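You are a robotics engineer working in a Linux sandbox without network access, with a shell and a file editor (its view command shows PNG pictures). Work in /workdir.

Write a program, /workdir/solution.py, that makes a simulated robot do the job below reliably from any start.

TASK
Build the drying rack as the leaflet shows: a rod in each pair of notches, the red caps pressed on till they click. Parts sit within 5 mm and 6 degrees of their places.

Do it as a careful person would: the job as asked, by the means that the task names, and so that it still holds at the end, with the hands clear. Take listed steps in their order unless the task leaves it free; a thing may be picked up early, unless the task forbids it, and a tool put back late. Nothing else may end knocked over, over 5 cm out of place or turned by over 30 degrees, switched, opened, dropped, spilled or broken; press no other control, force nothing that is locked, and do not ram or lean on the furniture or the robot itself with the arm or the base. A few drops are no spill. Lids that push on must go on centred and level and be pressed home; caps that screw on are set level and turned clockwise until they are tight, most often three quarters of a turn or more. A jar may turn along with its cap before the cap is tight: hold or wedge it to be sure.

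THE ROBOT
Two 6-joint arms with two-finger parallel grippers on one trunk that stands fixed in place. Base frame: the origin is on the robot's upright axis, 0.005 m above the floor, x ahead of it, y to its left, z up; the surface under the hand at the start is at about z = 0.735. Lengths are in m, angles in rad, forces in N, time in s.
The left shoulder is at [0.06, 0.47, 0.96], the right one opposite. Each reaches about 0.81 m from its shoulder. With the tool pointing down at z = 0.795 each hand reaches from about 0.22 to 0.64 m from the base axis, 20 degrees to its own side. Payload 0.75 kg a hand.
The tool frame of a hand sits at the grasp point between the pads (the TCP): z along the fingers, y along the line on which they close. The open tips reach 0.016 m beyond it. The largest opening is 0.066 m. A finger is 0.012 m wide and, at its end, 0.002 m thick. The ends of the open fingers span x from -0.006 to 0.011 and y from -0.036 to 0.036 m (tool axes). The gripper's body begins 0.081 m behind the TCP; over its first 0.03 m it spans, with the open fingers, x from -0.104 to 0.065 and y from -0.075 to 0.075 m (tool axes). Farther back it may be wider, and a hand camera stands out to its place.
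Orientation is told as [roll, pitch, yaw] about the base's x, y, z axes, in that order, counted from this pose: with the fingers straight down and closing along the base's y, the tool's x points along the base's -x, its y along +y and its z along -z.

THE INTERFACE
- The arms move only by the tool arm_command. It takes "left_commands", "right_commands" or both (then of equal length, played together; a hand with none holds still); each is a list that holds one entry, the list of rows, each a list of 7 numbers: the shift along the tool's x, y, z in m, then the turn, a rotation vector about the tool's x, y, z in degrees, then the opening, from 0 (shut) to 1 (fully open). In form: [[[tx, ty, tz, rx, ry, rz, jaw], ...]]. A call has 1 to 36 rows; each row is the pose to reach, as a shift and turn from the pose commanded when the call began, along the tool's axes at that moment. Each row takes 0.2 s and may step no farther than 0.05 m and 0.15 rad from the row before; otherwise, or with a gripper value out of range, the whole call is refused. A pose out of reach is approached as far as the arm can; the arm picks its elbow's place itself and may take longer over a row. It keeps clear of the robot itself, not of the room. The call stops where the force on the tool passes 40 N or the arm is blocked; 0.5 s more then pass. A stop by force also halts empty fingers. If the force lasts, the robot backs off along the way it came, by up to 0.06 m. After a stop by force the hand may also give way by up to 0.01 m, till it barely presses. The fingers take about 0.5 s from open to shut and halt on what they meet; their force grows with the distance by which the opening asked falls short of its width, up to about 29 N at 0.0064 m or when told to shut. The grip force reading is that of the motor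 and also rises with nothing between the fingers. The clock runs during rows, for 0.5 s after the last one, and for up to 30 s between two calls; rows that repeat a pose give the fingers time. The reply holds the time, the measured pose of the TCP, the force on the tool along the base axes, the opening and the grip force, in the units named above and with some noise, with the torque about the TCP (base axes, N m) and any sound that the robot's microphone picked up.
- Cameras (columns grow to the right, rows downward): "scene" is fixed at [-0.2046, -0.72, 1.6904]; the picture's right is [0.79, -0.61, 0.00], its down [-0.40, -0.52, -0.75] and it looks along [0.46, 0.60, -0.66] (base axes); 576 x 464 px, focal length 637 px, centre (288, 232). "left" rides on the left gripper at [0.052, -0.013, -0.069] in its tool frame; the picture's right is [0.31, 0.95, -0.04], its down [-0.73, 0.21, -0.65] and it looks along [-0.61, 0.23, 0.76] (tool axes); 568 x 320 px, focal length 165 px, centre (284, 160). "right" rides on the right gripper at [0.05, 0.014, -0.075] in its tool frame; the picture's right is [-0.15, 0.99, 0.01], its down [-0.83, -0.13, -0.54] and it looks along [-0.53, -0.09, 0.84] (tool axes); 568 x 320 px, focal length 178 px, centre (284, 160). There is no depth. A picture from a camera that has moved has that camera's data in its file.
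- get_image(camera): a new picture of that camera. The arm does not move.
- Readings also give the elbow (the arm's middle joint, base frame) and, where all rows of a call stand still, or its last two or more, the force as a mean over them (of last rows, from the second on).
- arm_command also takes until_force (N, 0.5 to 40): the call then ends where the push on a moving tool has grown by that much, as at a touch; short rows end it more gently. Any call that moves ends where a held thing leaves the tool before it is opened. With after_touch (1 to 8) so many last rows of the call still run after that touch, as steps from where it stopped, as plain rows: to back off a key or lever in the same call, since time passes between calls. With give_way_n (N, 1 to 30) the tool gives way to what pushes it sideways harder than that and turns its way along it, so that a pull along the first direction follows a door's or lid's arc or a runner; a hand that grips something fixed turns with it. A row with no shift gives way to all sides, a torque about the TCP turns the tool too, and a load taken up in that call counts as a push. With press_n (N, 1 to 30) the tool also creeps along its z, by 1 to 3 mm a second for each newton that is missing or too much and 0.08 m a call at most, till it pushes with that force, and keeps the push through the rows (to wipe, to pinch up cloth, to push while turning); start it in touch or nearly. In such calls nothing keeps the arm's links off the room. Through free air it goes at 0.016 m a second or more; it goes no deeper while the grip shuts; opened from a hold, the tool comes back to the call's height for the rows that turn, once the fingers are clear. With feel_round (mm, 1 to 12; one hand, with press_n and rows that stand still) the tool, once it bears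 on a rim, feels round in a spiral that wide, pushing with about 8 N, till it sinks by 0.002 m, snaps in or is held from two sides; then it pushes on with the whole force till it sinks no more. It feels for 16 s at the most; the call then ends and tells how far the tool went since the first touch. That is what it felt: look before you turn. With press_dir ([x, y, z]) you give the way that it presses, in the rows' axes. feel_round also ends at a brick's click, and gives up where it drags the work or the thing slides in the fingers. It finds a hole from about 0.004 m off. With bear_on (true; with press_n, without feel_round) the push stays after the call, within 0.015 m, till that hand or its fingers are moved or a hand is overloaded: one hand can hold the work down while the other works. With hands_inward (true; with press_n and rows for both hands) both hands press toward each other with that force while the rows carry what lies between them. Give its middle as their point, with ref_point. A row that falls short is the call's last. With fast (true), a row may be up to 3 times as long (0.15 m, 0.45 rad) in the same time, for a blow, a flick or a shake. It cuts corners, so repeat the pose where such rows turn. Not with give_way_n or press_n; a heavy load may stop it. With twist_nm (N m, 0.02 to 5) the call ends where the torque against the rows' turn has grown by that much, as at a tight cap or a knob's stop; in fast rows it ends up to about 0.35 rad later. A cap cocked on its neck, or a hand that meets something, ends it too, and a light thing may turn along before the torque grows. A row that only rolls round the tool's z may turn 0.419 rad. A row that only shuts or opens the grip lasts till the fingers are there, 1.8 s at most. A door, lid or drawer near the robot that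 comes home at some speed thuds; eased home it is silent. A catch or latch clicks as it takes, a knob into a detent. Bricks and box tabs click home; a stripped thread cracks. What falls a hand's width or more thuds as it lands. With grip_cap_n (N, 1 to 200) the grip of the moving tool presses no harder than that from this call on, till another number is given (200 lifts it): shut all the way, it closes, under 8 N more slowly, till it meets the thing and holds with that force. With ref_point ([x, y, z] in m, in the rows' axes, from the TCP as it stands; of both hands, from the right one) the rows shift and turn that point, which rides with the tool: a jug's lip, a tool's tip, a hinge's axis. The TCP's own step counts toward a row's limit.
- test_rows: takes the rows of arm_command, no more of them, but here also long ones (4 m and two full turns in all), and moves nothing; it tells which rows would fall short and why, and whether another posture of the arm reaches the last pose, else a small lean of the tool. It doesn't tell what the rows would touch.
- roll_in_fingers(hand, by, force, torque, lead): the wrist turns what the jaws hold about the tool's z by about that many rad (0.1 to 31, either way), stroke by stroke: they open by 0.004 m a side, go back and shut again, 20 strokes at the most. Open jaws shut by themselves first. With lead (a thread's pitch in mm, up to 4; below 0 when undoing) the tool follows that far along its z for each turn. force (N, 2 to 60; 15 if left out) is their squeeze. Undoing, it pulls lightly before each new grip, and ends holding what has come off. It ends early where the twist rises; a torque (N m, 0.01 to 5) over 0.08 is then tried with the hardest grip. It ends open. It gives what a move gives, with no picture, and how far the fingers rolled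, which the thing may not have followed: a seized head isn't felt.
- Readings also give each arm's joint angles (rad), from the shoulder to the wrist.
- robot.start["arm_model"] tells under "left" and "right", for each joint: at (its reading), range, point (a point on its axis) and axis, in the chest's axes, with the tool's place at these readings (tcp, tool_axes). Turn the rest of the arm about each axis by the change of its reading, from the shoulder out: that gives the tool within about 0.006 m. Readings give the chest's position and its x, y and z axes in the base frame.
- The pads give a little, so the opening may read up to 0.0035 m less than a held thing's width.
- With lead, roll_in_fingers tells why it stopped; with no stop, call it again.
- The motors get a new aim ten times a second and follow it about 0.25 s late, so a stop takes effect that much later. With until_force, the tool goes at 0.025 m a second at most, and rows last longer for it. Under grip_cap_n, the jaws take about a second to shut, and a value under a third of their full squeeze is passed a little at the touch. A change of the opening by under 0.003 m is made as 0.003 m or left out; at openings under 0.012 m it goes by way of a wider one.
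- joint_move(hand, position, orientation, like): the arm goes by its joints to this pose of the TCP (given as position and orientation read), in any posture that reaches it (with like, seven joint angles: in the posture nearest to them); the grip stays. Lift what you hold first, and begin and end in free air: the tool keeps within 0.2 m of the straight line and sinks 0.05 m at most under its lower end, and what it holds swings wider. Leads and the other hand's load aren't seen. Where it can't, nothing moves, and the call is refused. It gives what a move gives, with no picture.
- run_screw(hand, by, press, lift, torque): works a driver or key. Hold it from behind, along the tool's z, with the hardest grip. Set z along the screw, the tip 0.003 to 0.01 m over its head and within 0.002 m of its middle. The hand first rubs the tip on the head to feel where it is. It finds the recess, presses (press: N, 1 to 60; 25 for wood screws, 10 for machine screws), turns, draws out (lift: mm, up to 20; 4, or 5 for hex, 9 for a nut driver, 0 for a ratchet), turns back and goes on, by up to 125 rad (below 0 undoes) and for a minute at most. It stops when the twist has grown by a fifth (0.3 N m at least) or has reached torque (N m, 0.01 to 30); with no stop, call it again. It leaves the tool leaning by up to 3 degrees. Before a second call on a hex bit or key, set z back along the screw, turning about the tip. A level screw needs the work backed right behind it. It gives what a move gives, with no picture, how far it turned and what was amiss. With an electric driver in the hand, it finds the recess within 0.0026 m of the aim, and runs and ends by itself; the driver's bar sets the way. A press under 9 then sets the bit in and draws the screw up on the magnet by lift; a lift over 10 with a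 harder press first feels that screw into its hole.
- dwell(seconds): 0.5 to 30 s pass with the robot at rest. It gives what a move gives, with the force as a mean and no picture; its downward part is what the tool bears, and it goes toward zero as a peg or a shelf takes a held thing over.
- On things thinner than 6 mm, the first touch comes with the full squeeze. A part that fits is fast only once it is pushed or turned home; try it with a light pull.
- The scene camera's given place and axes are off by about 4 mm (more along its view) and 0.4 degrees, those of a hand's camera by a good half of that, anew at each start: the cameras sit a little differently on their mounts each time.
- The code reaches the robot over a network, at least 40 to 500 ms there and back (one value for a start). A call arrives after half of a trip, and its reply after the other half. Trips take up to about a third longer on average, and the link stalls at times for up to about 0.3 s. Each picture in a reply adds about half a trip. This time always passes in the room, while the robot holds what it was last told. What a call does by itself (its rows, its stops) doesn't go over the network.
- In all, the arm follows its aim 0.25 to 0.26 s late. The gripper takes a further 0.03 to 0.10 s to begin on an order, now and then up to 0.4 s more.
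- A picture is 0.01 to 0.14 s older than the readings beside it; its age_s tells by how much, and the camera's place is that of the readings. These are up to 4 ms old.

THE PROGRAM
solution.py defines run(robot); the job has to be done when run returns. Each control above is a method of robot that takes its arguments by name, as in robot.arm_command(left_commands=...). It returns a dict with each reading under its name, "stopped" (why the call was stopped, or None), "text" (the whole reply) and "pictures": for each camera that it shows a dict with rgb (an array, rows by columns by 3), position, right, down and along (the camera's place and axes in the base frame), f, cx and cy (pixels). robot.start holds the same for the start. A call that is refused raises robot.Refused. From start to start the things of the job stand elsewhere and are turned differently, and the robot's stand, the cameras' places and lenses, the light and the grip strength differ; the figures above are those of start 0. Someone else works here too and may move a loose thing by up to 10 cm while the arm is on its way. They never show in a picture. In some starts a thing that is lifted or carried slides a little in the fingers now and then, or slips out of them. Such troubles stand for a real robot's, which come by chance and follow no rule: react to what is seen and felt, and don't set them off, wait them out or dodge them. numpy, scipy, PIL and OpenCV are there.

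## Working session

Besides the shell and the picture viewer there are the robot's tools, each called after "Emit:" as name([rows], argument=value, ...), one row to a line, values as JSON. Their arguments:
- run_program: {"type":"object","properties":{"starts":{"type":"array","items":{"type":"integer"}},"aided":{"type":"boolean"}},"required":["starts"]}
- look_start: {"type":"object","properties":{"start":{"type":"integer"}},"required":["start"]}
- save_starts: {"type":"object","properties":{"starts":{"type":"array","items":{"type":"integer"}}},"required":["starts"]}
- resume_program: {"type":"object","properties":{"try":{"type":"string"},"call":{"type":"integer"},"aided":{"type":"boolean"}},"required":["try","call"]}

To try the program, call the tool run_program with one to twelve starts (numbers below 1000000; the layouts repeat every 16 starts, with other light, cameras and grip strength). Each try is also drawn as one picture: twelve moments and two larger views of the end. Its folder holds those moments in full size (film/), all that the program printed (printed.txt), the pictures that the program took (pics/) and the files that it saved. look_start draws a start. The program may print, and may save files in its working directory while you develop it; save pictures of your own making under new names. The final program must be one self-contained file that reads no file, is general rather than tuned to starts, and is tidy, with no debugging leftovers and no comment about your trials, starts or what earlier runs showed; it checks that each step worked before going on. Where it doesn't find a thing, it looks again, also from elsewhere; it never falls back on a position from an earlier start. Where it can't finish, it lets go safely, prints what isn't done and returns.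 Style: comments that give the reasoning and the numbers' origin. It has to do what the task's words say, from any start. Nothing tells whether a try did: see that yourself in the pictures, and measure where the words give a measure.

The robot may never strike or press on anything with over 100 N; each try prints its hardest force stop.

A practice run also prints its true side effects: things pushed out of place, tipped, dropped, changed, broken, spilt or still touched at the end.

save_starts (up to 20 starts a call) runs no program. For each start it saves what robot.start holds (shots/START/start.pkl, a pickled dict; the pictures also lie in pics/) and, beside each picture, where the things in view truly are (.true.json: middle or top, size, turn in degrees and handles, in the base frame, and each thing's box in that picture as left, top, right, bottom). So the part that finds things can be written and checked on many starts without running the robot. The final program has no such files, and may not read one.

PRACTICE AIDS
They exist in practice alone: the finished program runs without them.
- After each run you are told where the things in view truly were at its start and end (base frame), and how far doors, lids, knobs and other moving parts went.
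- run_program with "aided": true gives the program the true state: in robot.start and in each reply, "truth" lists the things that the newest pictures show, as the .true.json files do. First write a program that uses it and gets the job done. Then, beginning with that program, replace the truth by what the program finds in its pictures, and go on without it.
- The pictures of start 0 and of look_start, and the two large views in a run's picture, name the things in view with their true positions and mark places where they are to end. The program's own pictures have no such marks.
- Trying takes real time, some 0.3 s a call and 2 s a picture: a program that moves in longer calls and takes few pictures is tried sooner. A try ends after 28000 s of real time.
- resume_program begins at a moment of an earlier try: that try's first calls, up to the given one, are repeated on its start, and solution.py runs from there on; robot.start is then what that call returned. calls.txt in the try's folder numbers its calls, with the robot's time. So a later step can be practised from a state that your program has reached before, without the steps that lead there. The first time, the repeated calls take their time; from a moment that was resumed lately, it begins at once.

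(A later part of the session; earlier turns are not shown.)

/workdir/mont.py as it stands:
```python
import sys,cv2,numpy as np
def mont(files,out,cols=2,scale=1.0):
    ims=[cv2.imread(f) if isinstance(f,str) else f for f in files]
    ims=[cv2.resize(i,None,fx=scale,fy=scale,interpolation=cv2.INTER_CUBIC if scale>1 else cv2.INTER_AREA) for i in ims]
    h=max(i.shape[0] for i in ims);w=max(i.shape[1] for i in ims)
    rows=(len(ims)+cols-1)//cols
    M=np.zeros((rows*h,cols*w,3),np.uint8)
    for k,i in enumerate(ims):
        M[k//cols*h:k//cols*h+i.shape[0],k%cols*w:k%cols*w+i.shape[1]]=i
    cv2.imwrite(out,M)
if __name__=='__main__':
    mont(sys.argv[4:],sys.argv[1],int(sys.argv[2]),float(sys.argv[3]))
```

```bash
cd /workdir; cat > explib.py <<'E'
import numpy as np, pickle, time, cv2
from scipy.spatial.transform import Rotation as Rot
R0=np.diag([-1.,1,-1])
def rpy(o): return Rot.from_euler('xyz',o).as_matrix()@R0
def pose(p,R):
    T=np.eye(4);T[:3,:3]=R;T[:3,3]=p;return T
def P(x,y,z,r=0,p=0,w=0): return pose([x,y,z],rpy(np.radians([r,p,w])))
class Bot:
    def __init__(s,robot):
        s.r=robot;s.last=robot.start;s.log=[]
        s.cmd={h:s.meas(h) for h in('left','right')};s.jaw={'left':1.,'right':1.}
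    def meas(s,h): return pose(s.last[h+'_position'],rpy(s.last[h+'_orientation']))
    def rec(s,tag,r,pics=False):
        d={k:r[k] for k in r.keys() if k!='pictures'}
        if pics: d['pictures']={c:{k:v[k] for k in v.keys()} for c,v in r['pictures'].items()}
        d['tag']=tag;d['cmd']={h:T.copy() for h,T in s.cmd.items()}
        s.log.append(d)
    def move(s,h,T,jaw=None,step=0.03,astep=0.12,hold=0,**kw):
        if jaw is not None: s.jaw[h]=jaw
        D=np.linalg.inv(s.cmd[h])@T
        rv=Rot.from_matrix(D[:3,:3]).as_rotvec()
        n=int(max(1,np.ceil(np.linalg.norm(D[:3,3])/step),np.ceil(np.linalg.norm(rv)/astep)))
        rows=[[*map(float,D[:3,3]*i/n),*map(float,np.degrees(rv)*i/n),float(s.jaw[h])] for i in list(range(1,n+1))+[n]*hold]
        t=time.time()
        r=s.r.arm_command(**{h+'_commands':[rows]},**kw)
        s.last=r;s.cmd[h]=T.copy();s.rec('move',r)
        M=s.meas(h)
        print(h,'t',r['t'],'wall %.1f'%(time.time()-t),'err mm',np.round((M[:3,3]-T[:3,3])*1e3,1),'deg',np.round(np.degrees(Rot.from_matrix(M[:3,:3]@T[:3,:3].T).as_rotvec()),2),'F',r[h+'_wrist_force'],'open',r[h+'_opening'],r['stopped'])
        return r
    def pic(s,c,tag='pic'):
        t=time.time()
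        r=s.r.get_image(camera=c);s.rec(tag,r,True)
        if c!='scene' and c+'_position' in r: s.last=r
        return r
    def save(s): pickle.dump(s.log,open('log.pkl','wb'))
E
cat > exp1.py <<'E'
def run(robot):
    b=Bot(robot)
    print(robot.start.keys())
    r=b.move('right',P(.45,-.40,.92));print(r['text'],r.keys(),list(r['pictures'].keys()))
    t=time.time();r=b.pic('right');print(r['text'],r.keys(),time.time()-t)
    print(r.get('truth'))
    b.move('right',P(.40,-.40,.82));b.pic('right')
    b.move('right',P(.58,-.41,.82));b.pic('right')
    b.move('right',P(.55,-.50,.81));b.pic('right')
    b.move('right',P(.55,-.36,.81));b.pic('right')
    b.move('left',P(.50,-.02,.92));b.pic('left')
    b.move('left',P(.43,.05,.83));b.pic('left')
    b.move('left',P(.50,.0,.95))
    b.move('left',P(.66,-.05,.95,0,-20,0));b.pic('left')
    b.pic('scene')
    b.save()
E
cat explib.py exp1.py > solution.py
```

```text
(no output)
```

Emit:
run_program(starts=[3], aided=true)

```text
start 3: the program ran to its end; ended at 20 s after 18 calls; force stops 0; side effects: none; picture: runs/002_start3/film.png
truly, at the start (base frame, m): drying rack base middle [0.481, -0.098, 0.772], turned -97.0 degrees; wooden rack post middle [0.631, -0.426, 0.769], turned 174.0 degrees; wooden rack post middle [0.591, -0.422, 0.769], turned 174.0 degrees; wooden rack post middle [0.551, -0.417, 0.769], turned 174.0 degrees; wooden rack post middle [0.511, -0.413, 0.769], turned 174.0 degrees; teal notched rail middle [0.467, -0.405, 0.765], turned 174.0 degrees; teal notched rail middle [0.424, -0.4, 0.765], turned -6.0 degrees; wooden drying rod middle [0.536, 0.343, 0.768], turned 86.0 degrees; wooden drying rod middle [0.534, 0.309, 0.768], turned -94.0 degrees;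 wooden drying rod middle [0.532, 0.275, 0.768], turned -94.0 degrees; wooden drying rod middle [0.529, 0.241, 0.768], turned -94.0 degrees; yellow notched rail middle [0.337, -0.403, 0.765], turned 178.0 degrees; yellow notched rail middle [0.38, -0.404, 0.765], turned -4.0 degrees; wooden drying rod middle [0.527, 0.208, 0.768], turned -94.0 degrees; wooden drying rod middle [0.525, 0.174, 0.768], turned -94.0 degrees; wooden drying rod middle [0.522, 0.14, 0.768], turned -94.0 degrees
truly, at the end (base frame, m): drying rack base middle [0.481, -0.098, 0.772], turned -97.0 degrees; wooden rack post middle [0.631, -0.426, 0.769], turned 174.0 degrees; wooden rack post middle [0.591, -0.422, 0.769], turned 174.0 degrees; wooden rack post middle [0.551, -0.417, 0.769], turned 174.0 degrees; wooden rack post middle [0.511, -0.413, 0.769], turned 174.0 degrees; teal notched rail middle [0.467, -0.405, 0.765], turned 174.0 degrees; teal notched rail middle [0.424, -0.4, 0.765], turned -6.0 degrees; wooden drying rod middle [0.536, 0.343, 0.768], turned 86.0 degrees; wooden drying rod middle [0.534, 0.309, 0.768], turned -94.0 degrees; wooden drying rod middle [0.532, 0.275, 0.768], turned -94.0 degrees; wooden drying rod middle [0.529, 0.241, 0.768], turned -94.0 degrees; yellow notched rail middle [0.337, -0.403, 0.765], turned 178.0 degrees; yellow notched rail middle [0.38, -0.404, 0.765], turned -4.0 degrees; wooden drying rod middle [0.527, 0.208, 0.768], turned -94.0 degrees; wooden drying rod middle [0.525, 0.174, 0.768], turned -94.0 degrees; wooden drying rod middle [0.522, 0.14, 0.768], turned -94.0 degrees
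eal notched rail', 'centre': [0.467, -0.405, 0.765], 'size': [0.023, 0.199, 0.023], 'yaw': 174.0, 'tilt': 0, 'foot_top_z': [0.753, 0.777]}, {'name': 'teal notched rail', 'centre': [0.424, -0.4, 0.765], 'size': [0.023, 0.199, 0.023], 'yaw': -6.0, 'tilt': 0, 'foot_top_z': [0.753, 0.777]}, {'name': 'wooden drying rod', 'centre': [0.536, 0.343, 0.768], 'size': [0.019, 0.019, 0.318], 'yaw': 86.0, 'tilt': 90, 'foot_top_z': [0.759, 0.777]}, {'name': 'wooden drying rod', 'centre': [0.534, 0.309, 0.768], 'size': [0.019, 0.019, 0.318], 'yaw': -94.0, 'tilt': 90, 'foot_top_z': [0.759, 0.777]}, {'name': 'wooden drying rod', 'centre': [0.532, 0.275, 0.768], 'size': [0.019, 0.019, 0.318], 'yaw': -94.0, 'tilt': 90, 'foot_top_z': [0.759, 0.777]}, {'name': 'wooden drying rod', 'centre': [0.529, 0.241, 0.768], 'size': [0.019, 0.019, 0.318], 'yaw': -94.0, 'tilt': 90, 'foot_top_z': [0.759, 0.777]}, {'name': 'yellow notched rail', 'centre': [0.337, -0.403, 0.765], 'size': [0.023, 0.199, 0.023], 'yaw': 178.0, 'tilt': 0, 'foot_top_z': [0.753, 0.777]}, {'name': 'yellow notched rail', 'centre': [0.38, -0.404, 0.765], 'size': [0.023, 0.199, 0.023], 'yaw': -4.0, 'tilt': 0, 'foot_top_z': [0.753, 0.777]}, {'name': 'wooden drying rod', 'centre': [0.527, 0.208, 0.768], 'size': [0.019, 0.019, 0.318], 'yaw': -94.0, 'tilt': 90, 'foot_top_z': [0.759, 0.777]}, {'name': 'wooden drying rod', 'centre': [0.525, 0.174, 0.768], 'size': [0.019, 0.019, 0.318], 'yaw': -94.0, 'tilt': 90, 'foot_top_z': [0.759, 0.777]}, {'name': 'wooden drying rod', 'centre': [0.522, 0.14, 0.768], 'size': [0.019, 0.019, 0.318], 'yaw': -94.0, 'tilt': 90, 'foot_top_z': [0.759, 0.777]}]
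right t 3.8 wall 1.1 err mm [5.  3.  4.8] deg [ 0.11 -0.52  0.  ] F [0.3, -1.0, 0.8] open 0.066 None
right t 6.7 wall 1.7 err mm [0.2 3.2 1.7] deg [ 0.    0.23 -0.11] F [-4.3, -0.3, 0.7] open 0.066 None
right t 8.9 wall 1.1 err mm [-1.7  0.4 -8.3] deg [ 0.23  1.37 -0.29] F [4.3, 0.2, -0.4] open 0.066 None
right t 11.3 wall 1.4 err mm [-1.7  0.9  1. ] deg [0.11 0.11 0.23] F [-4.1, 0.0, 0.4] open 0.066 None
left t 12.9 wall 0.8 err mm [-137.5    7.8   40.8] deg [ 0.52  0.46 -0.17] F [-1.2, 2.1, -0.5] open 0.066 None
left t 15.5 wall 1.6 err mm [-137.1   10.5   34.5] deg [ 1.44  0.91 -0.41] F [1.6, -3.8, -0.4] open 0.066 None
left t 18.0 wall 1.4 err mm [-142.3    8.1   42.4] deg [ 0.4   0.4  -0.17] F [-2.9, 4.6, -1.0] open 0.066 None
left t 19.1 wall 0.9 err mm [-289.6   53.8   43.1] deg [ 0.32 18.91 -0.17] F [-0.8, 1.6, -0.3] open 0.066 None
```

```bash
cd /workdir; ls runs/002_start3 runs/002_start3/*/; cut -c1-600 runs/002_start3/printed.txt | head -70; cat runs/002_start3/calls.txt | cut -c1-200; python3 -c "
import pickle
L=pickle.load(open('runs/002_start3/log.pkl','rb'))
print(L[10]['text'])"
```

```text
runs/002_start3:
calls.txt
film
film.png
log.pkl
pics
printed.txt
solution.py

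runs/002_start3/film/:
00_0s.png
01_0s.png
02_7s.png
03_7s.png
04_12s.png
05_12s.png
06_18s.png
07_18s.png
08_20s.png
09_20s.png
10_20s.png
11_20s.png

runs/002_start3/pics/:
000_left.json
000_left.png
000_right.json
000_right.png
000_scene.json
000_scene.png
002_right.json
002_right.png
004_right.json
004_right.png
007_right.json
007_right.png
009_right.json
009_right.png
011_right.json
011_right.png
014_left.json
014_left.png
016_left.json
016_left.png
020_left.json
020_left.png
021_scene.json
021_scene.png
dict_keys(['stopped', 'text', 't', 'left_position', 'left_orientation', 'left_wrist_force', 'left_moment', 'left_opening', 'left_grip_force', 'left_joint angles', 'left_elbow', 'right_position', 'right_orientation', 'right_wrist_force', 'right_moment', 'right_opening', 'right_grip_force', 'right_joint angles', 'right_elbow', 'chest position', 'chest axes', 'truth', 'pictures', 'arm_model'])
right t 1.5 wall 1.0 err mm [-1.8  0.8  2.1] deg [-0.11  0.52  0.  ] F [-2.8, -0.8, 0.2] open 0.066 None
t: 1.5
left_position: [0.3511, -0.0118, 0.9589]
left_orientation: [0.017, 0.012, -0.005]
left_wrist_force: [1.6, -3.2, 1.2]
left_moment: [0.08, 0.04, 0.0]
left_opening: 0.066
left_grip_force: 0.1
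left_joint angles: [1.026, 0.909, 0.0, 0.456, 0.002, 1.798, 1.021]
left_elbow: [0.2021, 0.236, 1.0972]
right_position: [0.4482, -0.3992, 0.9221]
right_orientation: [-0.002, 0.009, 0.0]
right_wrist_force: [-2.8, -0.8, 0.2]
right_moment: [-0.04, 0.1, 0.0]
right_opening: 0.066
right_grip_force: 0.1
right_joint angles: [0.182, 0.211, 0.0, 1.766, 0.0, 1.173, 0.18]
right_elbow: [0.179, -0.448, 1.2409]
right joints allow a turn about the tool's z of: [2.793, -3.142]
chest position: [0.0001, -0.0001, 0.96]
chest axes: [[1.0, 0.0, 0.0], [0.0, 1.0, 0.0], [0.0, 0.0, 1.0]] dict_keys(['stopped', 'text', 't', 'left_position', 'left_orientation', 'left_wrist_force', 'left_moment', 'left_opening', 'left_grip_force', 'left_joint angles', 'left_elbow', 'right_position', 'right_orientation', 'right_wrist_force', 'right_moment', 'right_opening', 'right_grip_force', 'right_joint angles', 'right_elbow', "right joints allow a turn about the tool's z of", 'chest position', 'chest axes', 'truth', 'pictures']) []
taken dict_keys(['stopped', 'text', 'taken', 'truth', 'pictures']) 0.5846669673919678
[{'name': 'drying rack base', 'centre': [0.481, -0.098, 0.772], 'size': [0.307, 0.212, 0.048], 'yaw': -97.0, 'tilt': 0, 'foot_top_z': [0.748, 0.796]}, {'name': 'wooden rack post', 'centre': [0.631, -0.426, 0.769], 'size': [0.023, 0.023, 0.208], 'yaw': 174.0, 'tilt': 90, 'foot_top_z': [0.756, 0.782]}, {'name': 'wooden rack post', 'centre': [0.591, -0.422, 0.769], 'size': [0.023, 0.023, 0.208], 'yaw': 174.0, 'tilt': 90, 'foot_top_z': [0.756, 0.782]}, {'name': 'wooden rack post', 'centre': [0.551, -0.417, 0.769], 'size': [0.023, 0.023, 0.208], 'yaw': 174.0, 'tilt': 90, 'foot_top_z': [0.756, 0.782
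right t 3.8 wall 1.1 err mm [5.  3.  4.8] deg [ 0.11 -0.52  0.  ] F [0.3, -1.0, 0.8] open 0.066 None
right t 6.7 wall 1.7 err mm [0.2 3.2 1.7] deg [ 0.    0.23 -0.11] F [-4.3, -0.3, 0.7] open 0.066 None
right t 8.9 wall 1.1 err mm [-1.7  0.4 -8.3] deg [ 0.23  1.37 -0.29] F [4.3, 0.2, -0.4] open 0.066 None
right t 11.3 wall 1.4 err mm [-1.7  0.9  1. ] deg [0.11 0.11 0.23] F [-4.1, 0.0, 0.4] open 0.066 None
left t 12.9 wall 0.8 err mm [-137.5    7.8   40.8] deg [ 0.52  0.46 -0.17] F [-1.2, 2.1, -0.5] open 0.066 None
left t 15.5 wall 1.6 err mm [-137.1   10.5   34.5] deg [ 1.44  0.91 -0.41] F [1.6, -3.8, -0.4] open 0.066 None
left t 18.0 wall 1.4 err mm [-142.3    8.1   42.4] deg [ 0.4   0.4  -0.17] F [-2.9, 4.6, -1.0] open 0.066 None
left t 19.1 wall 0.9 err mm [-289.6   53.8   43.1] deg [ 0.32 18.91 -0.17] F [-0.8, 1.6, -0.3] open 0.066 None
1 1.5 s arm_command
2 1.9 s get_image
3 3.8 s arm_command
4 4.1 s get_image
5 6.7 s arm_command
6 7.0 s get_image
7 8.9 s arm_command
8 9.2 s get_image
9 11.3 s arm_command
10 11.7 s get_image
11 12.9 s arm_command
12 13.3 s get_image
13 15.5 s arm_command
14 15.9 s get_image
15 18.0 s arm_command
16 19.1 s arm_command
17 19.5 s get_image
18 20.0 s get_image
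t: 12.9
left_position: [0.3625, -0.0122, 0.9608]
left_orientation: [0.009, 0.008, -0.003]
left_wrist_force: [-1.2, 2.1, -0.5]
left_moment: [-0.05, -0.03, 0.03]
left_opening: 0.066
left_grip_force: 0.2
left_joint angles: [1.009, 1.007, 0.0, 0.257, 0.003, 1.89, 1.007]
left_elbow: [0.2121, 0.2282, 1.0699]
left hand out of reach, approached as far as the arm can: row 1 (row 1: the arm is stretched; short by 0.014 m and 0.0 rad)
right_position: [0.5488, -0.359, 0.8109]
right_orientation: [0.002, 0.002, 0.002]
right_wrist_force: [-4.1, -1.3, -0.6]
right_moment: [0.03, -0.07, 0.01]
right_opening: 0.066
right_grip_force: 0.0
right_joint angles: [0.223, 0.693, 0.0, 1.37, 0.002, 1.08, 0.22]
right_elbow: [0.2922, -0.4182, 1.1528]
left joints allow a turn about the tool's z of: [4.014, -1.92]
chest position: [0.0001, -0.0001, 0.96]
chest axes: [[1.0, 0.0, 0.0], [0.0, 1.0, 0.0], [0.0, 0.0, 1.0]]
```

View /workdir/runs/002_start3/film.png

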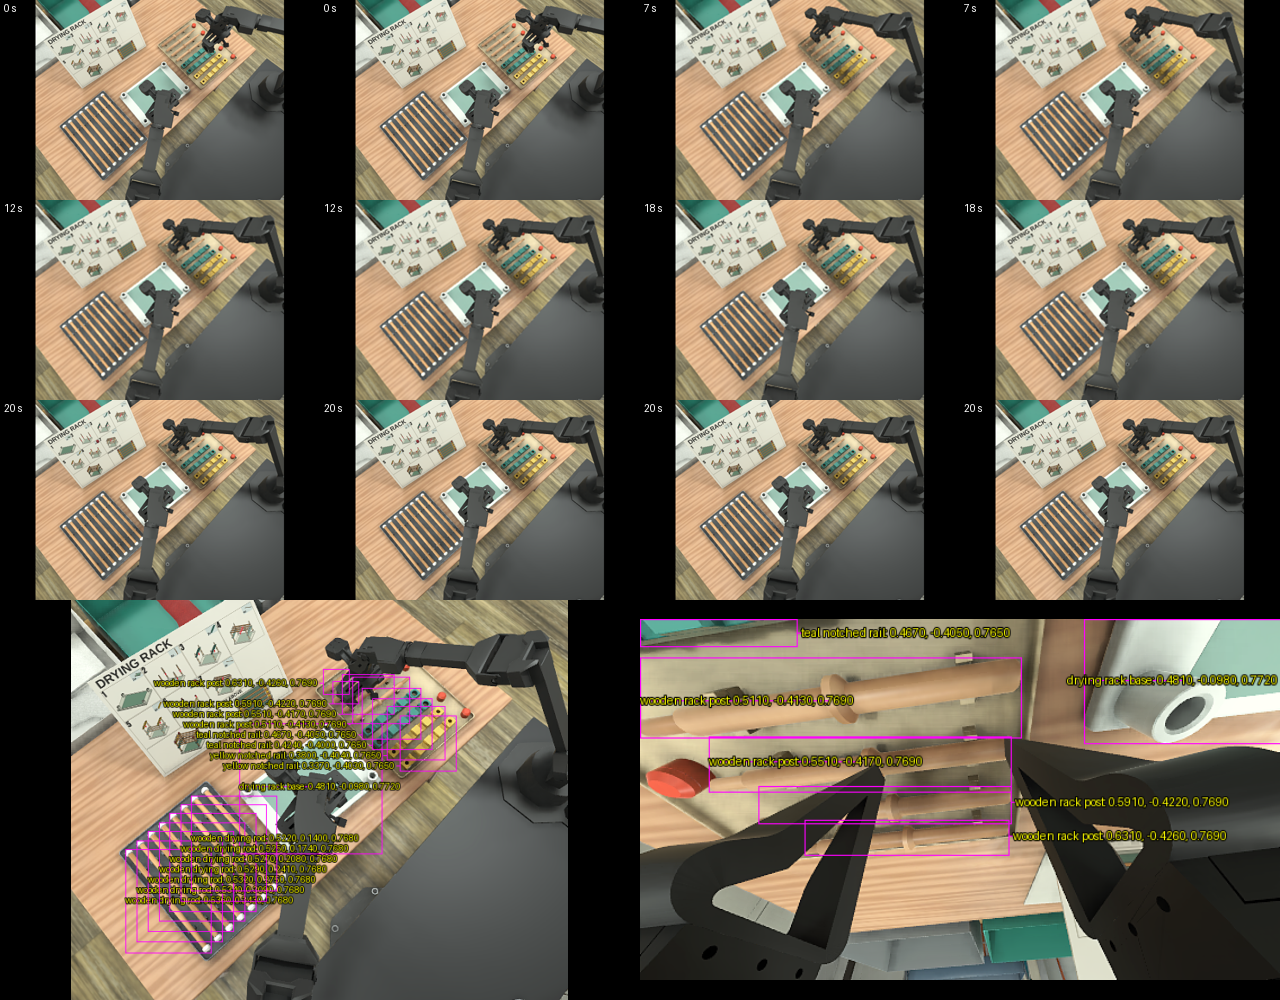

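```bash
cd /workdir; d=runs/002_start3/pics; python3 mont.py tmp/a.png 2 1.7 $d/002_right.png $d/004_right.png $d/007_right.png $d/009_right.png $d/011_right.png $d/016_left.png
```

```text
(no output)
```

View /workdir/tmp/a.png

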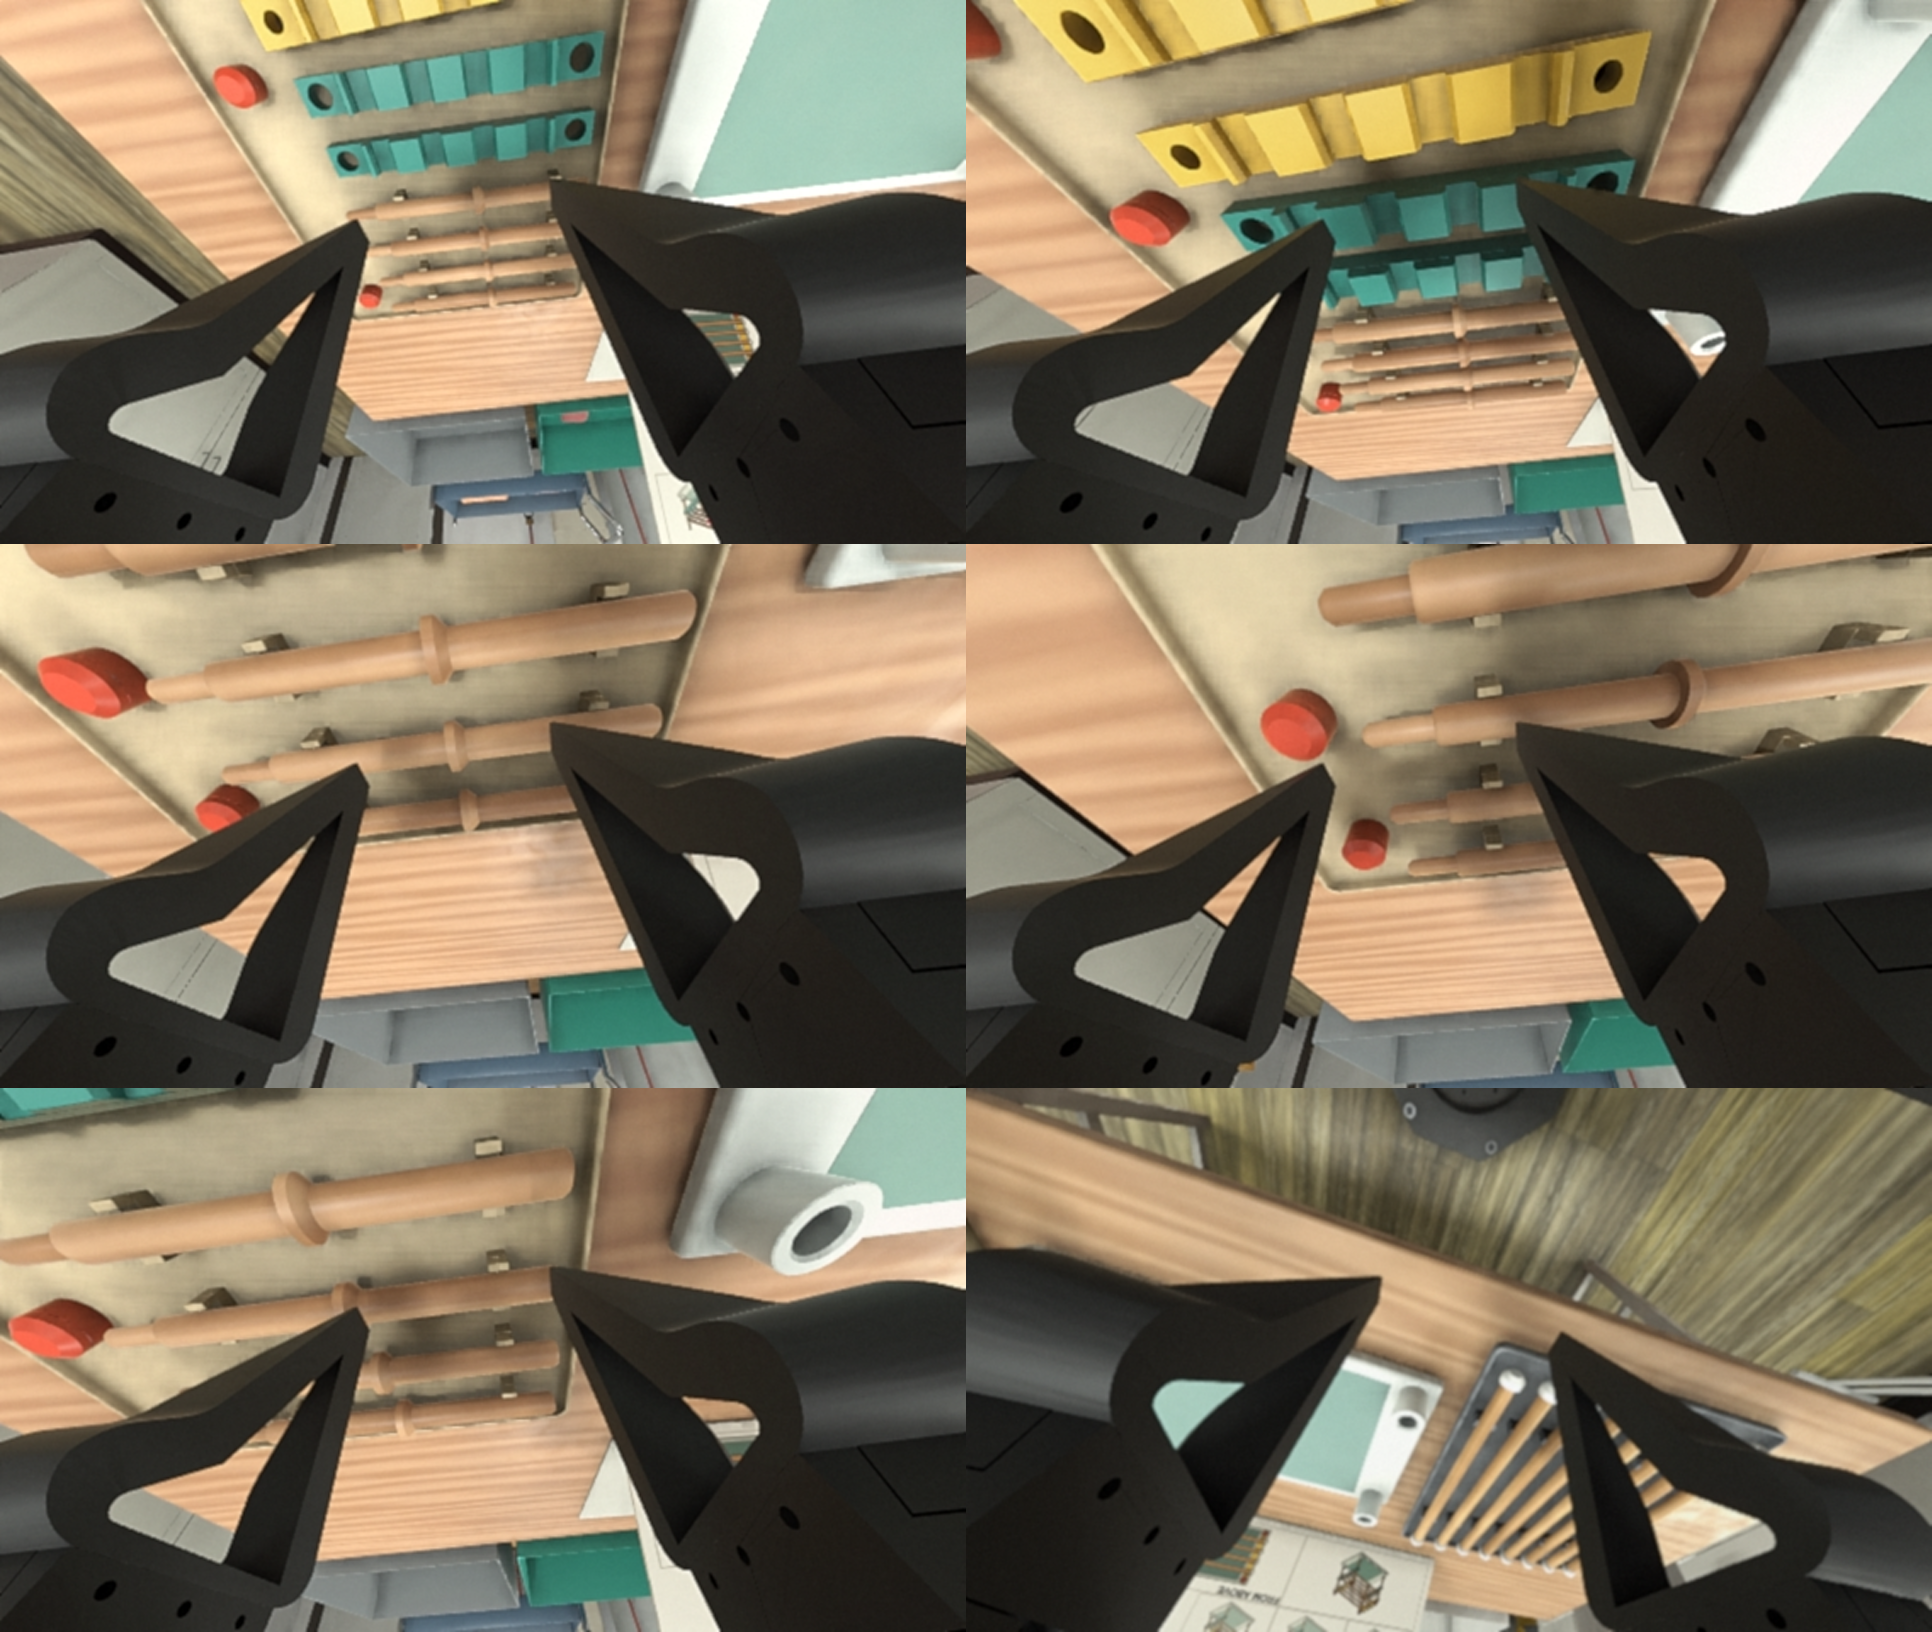

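Emit:
save_starts(starts=[16,17,18,19,29,35,45,1003])

```text
shots/16: start.pkl, pics/000_scene.true.json, pics/000_right.true.json, pics/000_left.true.json
shots/17: start.pkl, pics/000_scene.true.json, pics/000_right.true.json, pics/000_left.true.json
shots/18: start.pkl, pics/000_scene.true.json, pics/000_right.true.json, pics/000_left.true.json
shots/19: start.pkl, pics/000_scene.true.json, pics/000_right.true.json, pics/000_left.true.json
shots/29: start.pkl, pics/000_scene.true.json, pics/000_right.true.json, pics/000_left.true.json
shots/35: start.pkl, pics/000_scene.true.json, pics/000_right.true.json, pics/000_left.true.json
shots/45: start.pkl, pics/000_scene.true.json, pics/000_right.true.json, pics/000_left.true.json
shots/1003: start.pkl, pics/000_scene.true.json, pics/000_right.true.json, pics/000_left.true.json
```

```bash
cd /workdir; cat > tr.py <<'E'
import json,pickle,numpy as np
def truth(s):
    T={}
    for c in ['scene','left','right']:
        for t in json.load(open(f'shots/{s}/pics/000_{c}.true.json'))['things']:
            T[(t['name'],tuple(t['centre']))]=t
    return list(T.values())
def start(s): return pickle.load(open(f'shots/{s}/start.pkl','rb'))
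E
python3 -c "
from tr import *
np.set_printoptions(precision=2,suppress=True,linewidth=200)
for s in list(range(16))+[16,17,18,19,29,35,45,1003]:
    T=truth(s);d=start(s)
    b=[t for t in T if 'base' in t['name']][0]
    k=b['size'][0]/.272;a=np.radians(b['yaw']);u=np.array([np.cos(a),np.sin(a)]);v=np.array([-u[1],u[0]])
    S=[np.array(b['centre'][:2])+k*(i*.121*u+j*.078*v) for i in(1,-1) for j in(-1,1)]
    sr=np.array(d['arm_model']['right']['point'][1][:2]);sl=np.array(d['arm_model']['left']['point'][1][:2])
    f=lambda n,sh:np.array([g([np.linalg.norm(np.array(t['centre'][:2])-sh) for t in T if n in t['name']]) for g in(min,max)])
    print(s,b['centre'],b['size'][0],sl,'R',np.linalg.norm(S-sr,axis=1),'L',np.linalg.norm(S-sl,axis=1),'post',f('post',sr),'rail',f('rail',sr),'rod',f('rod',sl),d['pictures']['scene']['position'])
"; python3 mont.py tmp/a.png 3 .8 shots/{16,17,18,19,29,1003}/pics/000_scene.png
```

```text
0 [0.42, 0.141, 0.756] 0.272 [0.06 0.47] R [0.57 0.7  0.75 0.85] L [0.57 0.63 0.34 0.44] post [0.56 0.66] rail [0.42 0.52] rod [0.25 0.31] [-0.2  -0.72  1.69]
1 [0.519, 0.03, 0.761] 0.284 [0.06 0.47] R [0.53 0.62 0.76 0.83] L [0.65 0.77 0.51 0.66] post [0.46 0.56] rail [0.29 0.41] rod [0.36 0.43] [0.23 0.25 1.86]
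2 [0.399, 0.166, 0.763] 0.273 [0.06 0.47] R [0.59 0.72 0.75 0.86] L [0.55 0.6  0.31 0.4 ] post [0.57 0.67] rail [0.44 0.54] rod [0.24 0.26] [0.13 0.06 1.93]
3 [0.481, -0.098, 0.772] 0.307 [0.06 0.47] R [0.4  0.54 0.63 0.72] L [0.76 0.87 0.55 0.69] post [0.45 0.57] rail [0.28 0.41] rod [0.49 0.57] [0.2  0.16 1.84]
4 [0.518, -0.002, 0.76] 0.285 [0.06 0.47] R [0.5  0.6  0.74 0.81] L [0.67 0.8  0.53 0.68] post [0.47 0.57] rail [0.35 0.44] rod [0.55 0.56] [0.3  0.24 1.85]
5 [0.567, -0.063, 0.768] 0.292 [0.06 0.47] R [0.5  0.64 0.69 0.8 ] L [0.78 0.89 0.59 0.73] post [0.45 0.56] rail [0.3  0.41] rod [0.5  0.55] [ 0.24 -0.04  1.87]
6 [0.505, -0.047, 0.769] 0.272 [0.06 0.47] R [0.47 0.57 0.69 0.76] L [0.7  0.82 0.55 0.69] post [0.42 0.51] rail [0.29 0.38] rod [0.53 0.57] [ 0.17 -0.33  1.83]
7 [0.478, -0.004, 0.755] 0.277 [0.06 0.47] R [0.5  0.66 0.63 0.76] L [0.73 0.78 0.49 0.56] post [0.56 0.66] rail [0.41 0.52] rod [0.34 0.44] [0.23 0.05 1.82]
8 [0.561, -0.143, 0.764] 0.278 [0.06 0.47] R [0.45 0.53 0.69 0.74] L [0.77 0.91 0.68 0.84] post [0.43 0.53] rail [0.27 0.39] rod [0.56 0.62] [0.12 0.64 1.92]
9 [0.49, 0.055, 0.755] 0.278 [0.06 0.47] R [0.54 0.68 0.71 0.82] L [0.67 0.74 0.45 0.56] post [0.51 0.6 ] rail [0.42 0.48] rod [0.41 0.45] [0.18 0.27 1.82]
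10 [0.526, 0.051, 0.753] 0.287 [0.06 0.47] R [0.58 0.74 0.69 0.83] L [0.72 0.78 0.48 0.56] post [0.57 0.68] rail [0.4  0.53] rod [0.34 0.43] [ 0.25 -0.44  2.13]
11 [0.46, 0.0, 0.77] 0.273 [0.06 0.47] R [0.49 0.63 0.64 0.75] L [0.7  0.76 0.47 0.55] post [0.5  0.61] rail [0.35 0.46] rod [0.31 0.4 ] [ 0.15 -0.38  2.17]
12 [0.524, 0.003, 0.765] 0.289 [0.06 0.47] R [0.51 0.63 0.73 0.82] L [0.69 0.8  0.52 0.66] post [0.51 0.62] rail [0.37 0.48] rod [0.5  0.53] [0.25 0.21 1.84]
13 [0.566, 0.029, 0.769] 0.284 [0.06 0.47] R [0.59 0.74 0.71 0.84] L [0.75 0.82 0.52 0.62] post [0.6  0.71] rail [0.45 0.56] rod [0.38 0.49] [ 0.3  -0.09  1.85]
14 [0.549, -0.03, 0.765] 0.303 [0.06 0.47] R [0.5  0.64 0.71 0.82] L [0.74 0.85 0.55 0.69] post [0.46 0.57] rail [0.31 0.42] rod [0.56 0.58] [0.32 0.19 1.86]
15 [0.504, -0.119, 0.755] 0.275 [0.06 0.47] R [0.42 0.52 0.64 0.71] L [0.75 0.87 0.61 0.75] post [0.46 0.56] rail [0.3  0.42] rod [0.51 0.61] [ 0.27 -0.29  1.86]
16 [0.42, 0.141, 0.756] 0.272 [0.06 0.47] R [0.57 0.7  0.75 0.85] L [0.57 0.63 0.34 0.44] post [0.56 0.66] rail [0.42 0.52] rod [0.25 0.31] [ 0.08 -0.29  2.1 ]
17 [0.519, 0.03, 0.761] 0.284 [0.06 0.47] R [0.53 0.62 0.76 0.83] L [0.65 0.77 0.51 0.66] post [0.46 0.56] rail [0.29 0.41] rod [0.36 0.43] [0.24 0.24 1.86]
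18 [0.399, 0.166, 0.763] 0.273 [0.06 0.47] R [0.59 0.72 0.75 0.86] L [0.55 0.6  0.31 0.4 ] post [0.57 0.67] rail [0.44 0.54] rod [0.24 0.26] [0.07 0.03 1.92]
19 [0.481, -0.098, 0.772] 0.307 [0.06 0.47] R [0.4  0.54 0.63 0.72] L [0.76 0.87 0.55 0.69] post [0.45 0.57] rail [0.28 0.41] rod [0.49 0.57] [0.27 0.04 1.89]
29 [0.566, 0.029, 0.769] 0.284 [0.06 0.47] R [0.59 0.74 0.71 0.84] L [0.75 0.82 0.52 0.62] post [0.6  0.71] rail [0.45 0.56] rod [0.38 0.49] [0.26 0.04 2.02]
35 [0.481, -0.098, 0.772] 0.307 [0.06 0.47] R [0.4  0.54 0.63 0.72] L [0.76 0.87 0.55 0.69] post [0.45 0.57] rail [0.28 0.41] rod [0.49 0.57] [0.06 0.76 1.86]
45 [0.566, 0.029, 0.769] 0.284 [0.06 0.47] R [0.59 0.74 0.71 0.84] L [0.75 0.82 0.52 0.62] post [0.6  0.71] rail [0.45 0.56] rod [0.38 0.49] [ 0.12 -0.01  1.97]
1003 [0.46, 0.0, 0.77] 0.273 [0.06 0.47] R [0.49 0.63 0.64 0.75] L [0.7  0.76 0.47 0.55] post [0.5  0.61] rail [0.35 0.46] rod [0.31 0.4 ] [ 0.2  -0.3   1.83]
```

View /workdir/tmp/a.png

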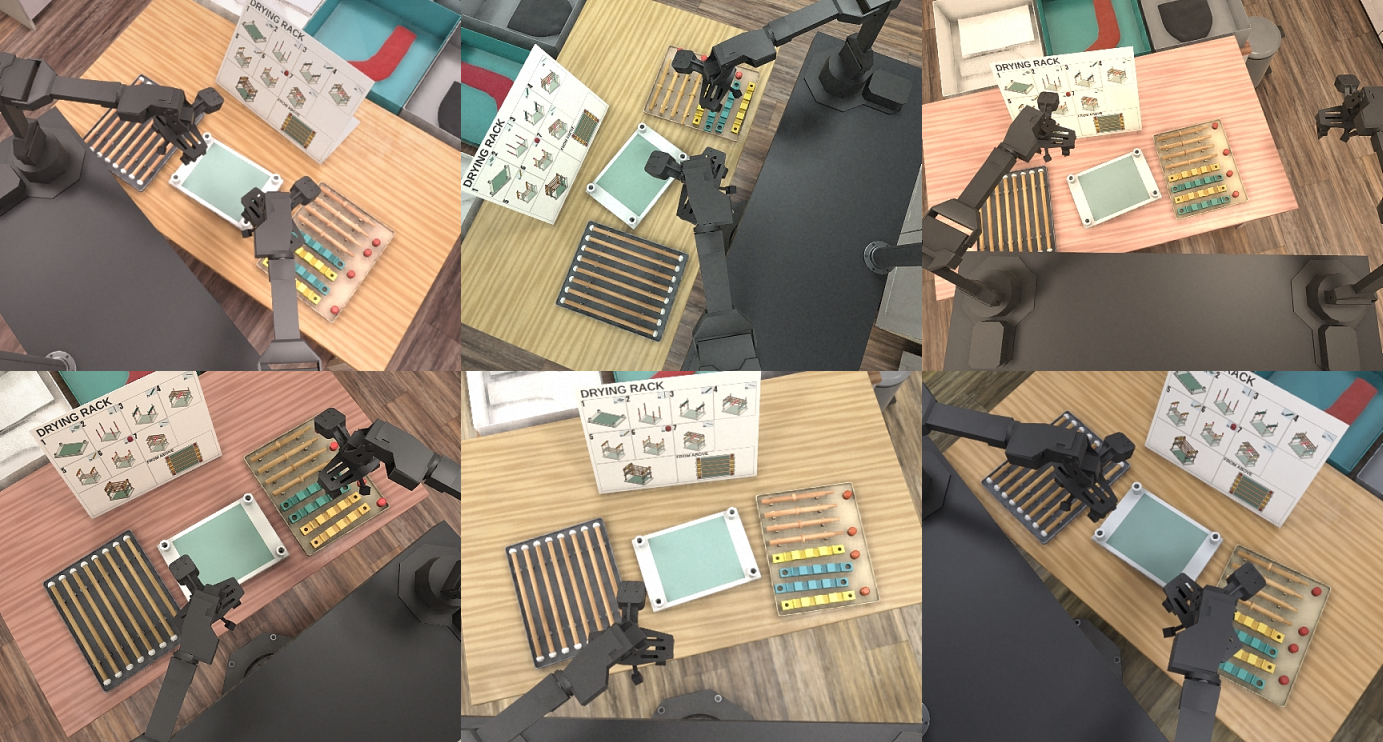

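```bash
cd /workdir; cat >> explib.py <<'E'
SH={'left':np.array([.06,.47,.96]),'right':np.array([.06,-.47,.96])}
SG={'left':-1,'right':1}
def Rz(a): c,s=np.cos(a),np.sin(a);return np.array([[c,-s,0],[s,c,0],[0,0,1]])
def Ry(a): c,s=np.cos(a),np.sin(a);return np.array([[c,0,s],[0,1,0],[-s,0,c]])
def fk(h,q):
    s=SG[h];R=Rz(s*q[0])@Ry(q[1]);p=SH[h]+R@[.06,0,.3];R=R@Ry(q[2]);p=p+R@[0,0,.3]
    R=R@Rz(s*q[3])@Ry(q[4])@Rz(s*q[5]);return pose(p+R@[0,0,.2],R)
def ik(h,T):
    s=SG[h];w=T[:3,3]-.2*T[:3,2]-SH[h];d=np.linalg.norm(w);L=np.hypot(.06,.3);o=np.arctan2(.06,.3)
    if d>.595: return None
    a=np.arctan2(w[1],w[0]);e=np.arccos((d*d-L*L-.09)/(.6*L))
    q2=np.arctan2(np.hypot(*w[:2]),w[2])-np.arctan2(.3*np.sin(e),L+.3*np.cos(e))-o;q3=e+o
    M=(Rz(a)@Ry(q2+q3)).T@T[:3,:3]
    q=np.array([s*a,q2,q3,s*np.arctan2(M[1,2],M[0,2]),np.arccos(M[2,2]),s*np.arctan2(M[2,1],-M[2,0])])
    if q[1]>1.2 or q[4]>2.15 or abs(q[5])>3: return None
    return q
E
cat > exp2.py <<'E'
def run(robot):
    b=Bot(robot);rng=np.random.default_rng(0)
    C=np.array([0.481,-0.098,0.77])
    b.move('left',P(.35,.40,1.0))
    b.move('right',P(.30,-.50,1.0));b.pic('scene')
    def views(h,n,C,d0,d1):
        out=[]
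        while len(out)<n:
            hd=np.arctan2(*(C-SH[h])[1::-1])
            R=Rz(hd+rng.uniform(-.6,.6))@Ry(-rng.uniform(-.1,.9))@Rz(rng.uniform(-2.5,2.5))@R0
            ax=R@np.array([-.2,0,.98])
            if ax[2]>-.55: continue
            cam=C-ax*rng.uniform(d0,d1)
            T=pose(cam-R@[.05,0,-.07],R)
            q=ik(h,T)
            if q is None or T[2,3]<.87 or q[4]<.3: continue
            out.append((q[5],T))
        return [T for _,T in sorted(out,key=lambda t:t[0])]
    def go(h,T):
        q0,q1=ik(h,b.cmd[h]),ik(h,T)
        if abs(q0-q1).max()>1.5: b.move(h,fk(h,(q0+q1)/2))
        b.move(h,T,hold=2)
    for T in views('right',24,C,.2,.34): go('right',T);b.pic('right','base')
    for T in views('right',10,np.array([.48,-.42,.76]),.18,.28): go('right',T);b.pic('right','tray')
    go('right',P(.30,-.50,1.0))
    for T in views('left',8,C+[0,.05,0],.25,.36): go('left',T);b.pic('left','base')
    for T in views('left',5,np.array([.52,.24,.76]),.18,.3): go('left',T);b.pic('left','rods')
    # leaflet
    go('left',P(.35,.40,1.0))
    go('right',pose([.66,-.2,1.0],Rz(.1)@Ry(-.9)@R0));b.pic('right','leaf')
    go('right',pose([.70,-.15,.93],Rz(.1)@Ry(-1.1)@R0));b.pic('right','leaf')
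    # the right gripper seen from the left one
    go('right',P(.35,-.08,.95))
    go('left',pose([.35,.12,.98],Rz(-np.pi/2)@Ry(-1.5)@R0));b.pic('left','grip');b.pic('scene')
    b.move('right',P(.35,-.08,.95,0,0,90));b.pic('left','grip')
    b.move('right',P(.35,-.08,.95,0,0,90),jaw=.5,hold=3);b.pic('left','grip');b.pic('right','jaw')
    b.move('right',P(.35,-.08,.95,0,0,90),jaw=.25,hold=3);b.pic('right','jaw')
    b.move('right',P(.35,-.08,.95,0,0,90),jaw=0,hold=3);b.pic('left','grip');b.pic('right','jaw')
    b.move('right',P(.35,-.08,.95,0,0,180));b.pic('left','grip')
    b.move('right',P(.35,-.08,.95,0,0,45));b.pic('left','grip')
    b.move('right',P(.35,-.08,.95,0,0,0));b.pic('left','grip')
    b.move('right',P(.35,-.08,.95,0,0,-90));b.pic('left','grip')
    go('left',P(.35,.40,1.0))
    # drag the base by its near right socket
    a=np.radians(-97);u=np.array([np.cos(a),np.sin(a)]);v=np.array([-u[1],u[0]]);k=.307/.272
    S=C[:2]+k*(.121*u-.078*v)
    b.move('right',P(*S,.85),jaw=1);b.pic('right','sock')
    b.move('right',P(*S,.79));b.pic('right','sock')
    b.move('right',P(*S,.79),jaw=0,hold=3)
    b.move('right',P(S[0]+.08,S[1]+.02,.79),step=.01);b.pic('scene')
    b.move('right',b.cmd['right'],jaw=1,hold=3)
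    b.move('right',P(S[0]+.08,S[1]+.02,.89))
    b.save()
E
cat explib.py exp2.py > solution.py
```

```text
(no output)
```

Emit:
run_program(starts=[3])

```text
start 3: the program ran to its end; ended at 267 s after 147 calls; force stops 0; side effects: none; picture: runs/004_start3/film.png
truly, at the start (base frame, m): drying rack base middle [0.481, -0.098, 0.772], turned -97.0 degrees; wooden rack post middle [0.631, -0.426, 0.769], turned 174.0 degrees; wooden rack post middle [0.591, -0.422, 0.769], turned 174.0 degrees; wooden rack post middle [0.551, -0.417, 0.769], turned 174.0 degrees; wooden rack post middle [0.511, -0.413, 0.769], turned 174.0 degrees; teal notched rail middle [0.467, -0.405, 0.765], turned 174.0 degrees; teal notched rail middle [0.424, -0.4, 0.765], turned -6.0 degrees; wooden drying rod middle [0.536, 0.343, 0.768], turned 86.0 degrees; wooden drying rod middle [0.534, 0.309, 0.768], turned -94.0 degrees; wooden drying rod middle [0.532, 0.275, 0.768], turned -94.0 degrees; wooden drying rod middle [0.529, 0.241, 0.768], turned -94.0 degrees; yellow notched rail middle [0.337, -0.403, 0.765], turned 178.0 degrees; yellow notched rail middle [0.38, -0.404, 0.765], turned -4.0 degrees; wooden drying rod middle [0.527, 0.208, 0.768], turned -94.0 degrees; wooden drying rod middle [0.525, 0.174, 0.768], turned -94.0 degrees; wooden drying rod middle [0.522, 0.14, 0.768], turned -94.0 degrees
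truly, at the end (base frame, m): drying rack base middle [0.494, -0.09, 0.772], turned -95.0 degrees; wooden rack post middle [0.631, -0.426, 0.769], turned 174.0 degrees; wooden rack post middle [0.591, -0.422, 0.769], turned 174.0 degrees; wooden rack post middle [0.551, -0.417, 0.769], turned 174.0 degrees; wooden rack post middle [0.511, -0.413, 0.769], turned 174.0 degrees; teal notched rail middle [0.467, -0.405, 0.765], turned 174.0 degrees; teal notched rail middle [0.424, -0.4, 0.765], turned -6.0 degrees; wooden drying rod middle [0.536, 0.343, 0.768], turned 86.0 degrees; wooden drying rod middle [0.534, 0.309, 0.768], turned -94.0 degrees; wooden drying rod middle [0.532, 0.275, 0.768], turned -94.0 degrees; wooden drying rod middle [0.529, 0.241, 0.768], turned -94.0 degrees; yellow notched rail middle [0.337, -0.403, 0.765], turned 178.0 degrees; yellow notched rail middle [0.38, -0.404, 0.765], turned -4.0 degrees; wooden drying rod middle [0.527, 0.208, 0.768], turned -94.0 degrees; wooden drying rod middle [0.525, 0.174, 0.768], turned -94.0 degrees; wooden drying rod middle [0.522, 0.14, 0.768], turned -94.0 degrees
61  0.16] F [3.5, -1.7, 0.5] open 0.066 None
left t 197.3 wall 1.9 err mm [ 0.7 -0.5 -1.4] deg [-1.09  0.29  0.  ] F [2.4, -0.1, 0.4] open 0.066 None
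right t 201.8 wall 2.6 err mm [-2.7 -0.3 -1.6] deg [-0.68  0.62 -0.07] F [-3.4, -2.1, 0.8] open 0.066 None
right t 204.4 wall 1.4 err mm [-1.  -2.6  0.4] deg [-0.51  0.58 -0.29] F [-3.8, -1.5, 0.5] open 0.066 None
right t 208.6 wall 2.4 err mm [ -0.5  -0.3 -14.9] deg [-1.78  0.63  0.01] F [0.0, 1.1, -1.2] open 0.066 None
left t 211.9 wall 2.0 err mm [-3.   2.9 -0.8] deg [-0.38 -0.23  0.19] F [-1.1, 0.5, -0.7] open 0.066 None
left t 214.9 wall 1.9 err mm [-2.   1.2  1. ] deg [-0.34 -0.03 -0.01] F [-1.8, 0.7, 0.3] open 0.066 None
right t 219.8 wall 2.2 err mm [  0.   -0.7 -12.1] deg [-1.6   0.52 -0.4 ] F [1.9, 3.2, -0.1] open 0.066 None
right t 222.2 wall 1.1 err mm [  0.1  -0.6 -12.1] deg [-1.6   0.51  0.12] F [1.8, 2.3, -0.4] open 0.033 None
right t 225.1 wall 1.1 err mm [  0.1  -0.6 -12.1] deg [-1.6   0.51  0.12] F [1.9, 2.1, -1.1] open 0.017 None
right t 227.5 wall 1.1 err mm [  0.1  -0.6 -12.1] deg [-1.6   0.51  0.12] F [1.2, 1.4, -1.4] open 0.0 None
right t 232.3 wall 2.1 err mm [  0.   -0.8 -11.5] deg [-1.6   0.52 -0.08] F [1.0, 0.4, -0.7] open 0.0 None
right t 237.6 wall 2.7 err mm [  0.   -0.8 -11. ] deg [-1.46  0.48  0.33] F [1.0, 0.5, -1.3] open 0.0 None
right t 240.4 wall 1.4 err mm [ -0.1  -0.6 -11. ] deg [-1.49  0.4   0.23] F [0.2, 0.4, -0.8] open 0.0 None
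right t 244.7 wall 2.2 err mm [  0.5  -0.4 -10.7] deg [-1.32  0.4   0.27] F [1.4, 3.2, -0.7] open 0.0 None
left t 247.8 wall 1.6 err mm [-3.9  0.2 -4.1] deg [-0.6   0.64  0.22] F [-0.7, -0.1, -1.8] open 0.066 None
left t 251.6 wall 2.0 err mm [-3.6 -0.3 -1.9] deg [-1.2  -0.11 -0.29] F [-2.1, -0.2, -0.8] open 0.066 None
right t 255.3 wall 2.1 err mm [ 1.9  0.8 -4. ] deg [-0.8   0.29 -0.23] F [1.6, 1.4, 0.5] open 0.066 None
right t 257.1 wall 0.8 err mm [ 1.9 -1.2  2.6] deg [-0.11 -0.4  -0.11] F [0.8, 0.6, 0.9] open 0.066 None
right t 259.9 wall 2.0 err mm [ 2.2 -1.   2.3] deg [-0.   -0.63 -0.11] F [0.8, -0.2, 4.5] open 0.0272 None
right t 262.9 wall 3.0 err mm [-14.5  -5.   -0.6] deg [-0.4   0.11 -0.11] F [-1.6, -0.9, 0.5] open 0.0 stopped in row 8 (right hand): the held thing left the tool; the commanded pose is now the measured one
right t 265.5 wall 1.2 err mm [-14.1  -4.6  -0.6] deg [-0.29  0.   -0.11] F [0.3, -0.9, 0.5] open 0.066 None
right t 267.2 wall 1.0 err mm [-17.   -6.5 -12.3] deg [-1.2  1.2 -0.1] F [-0.3, 0.2, -2.4] open 0.066 None
```

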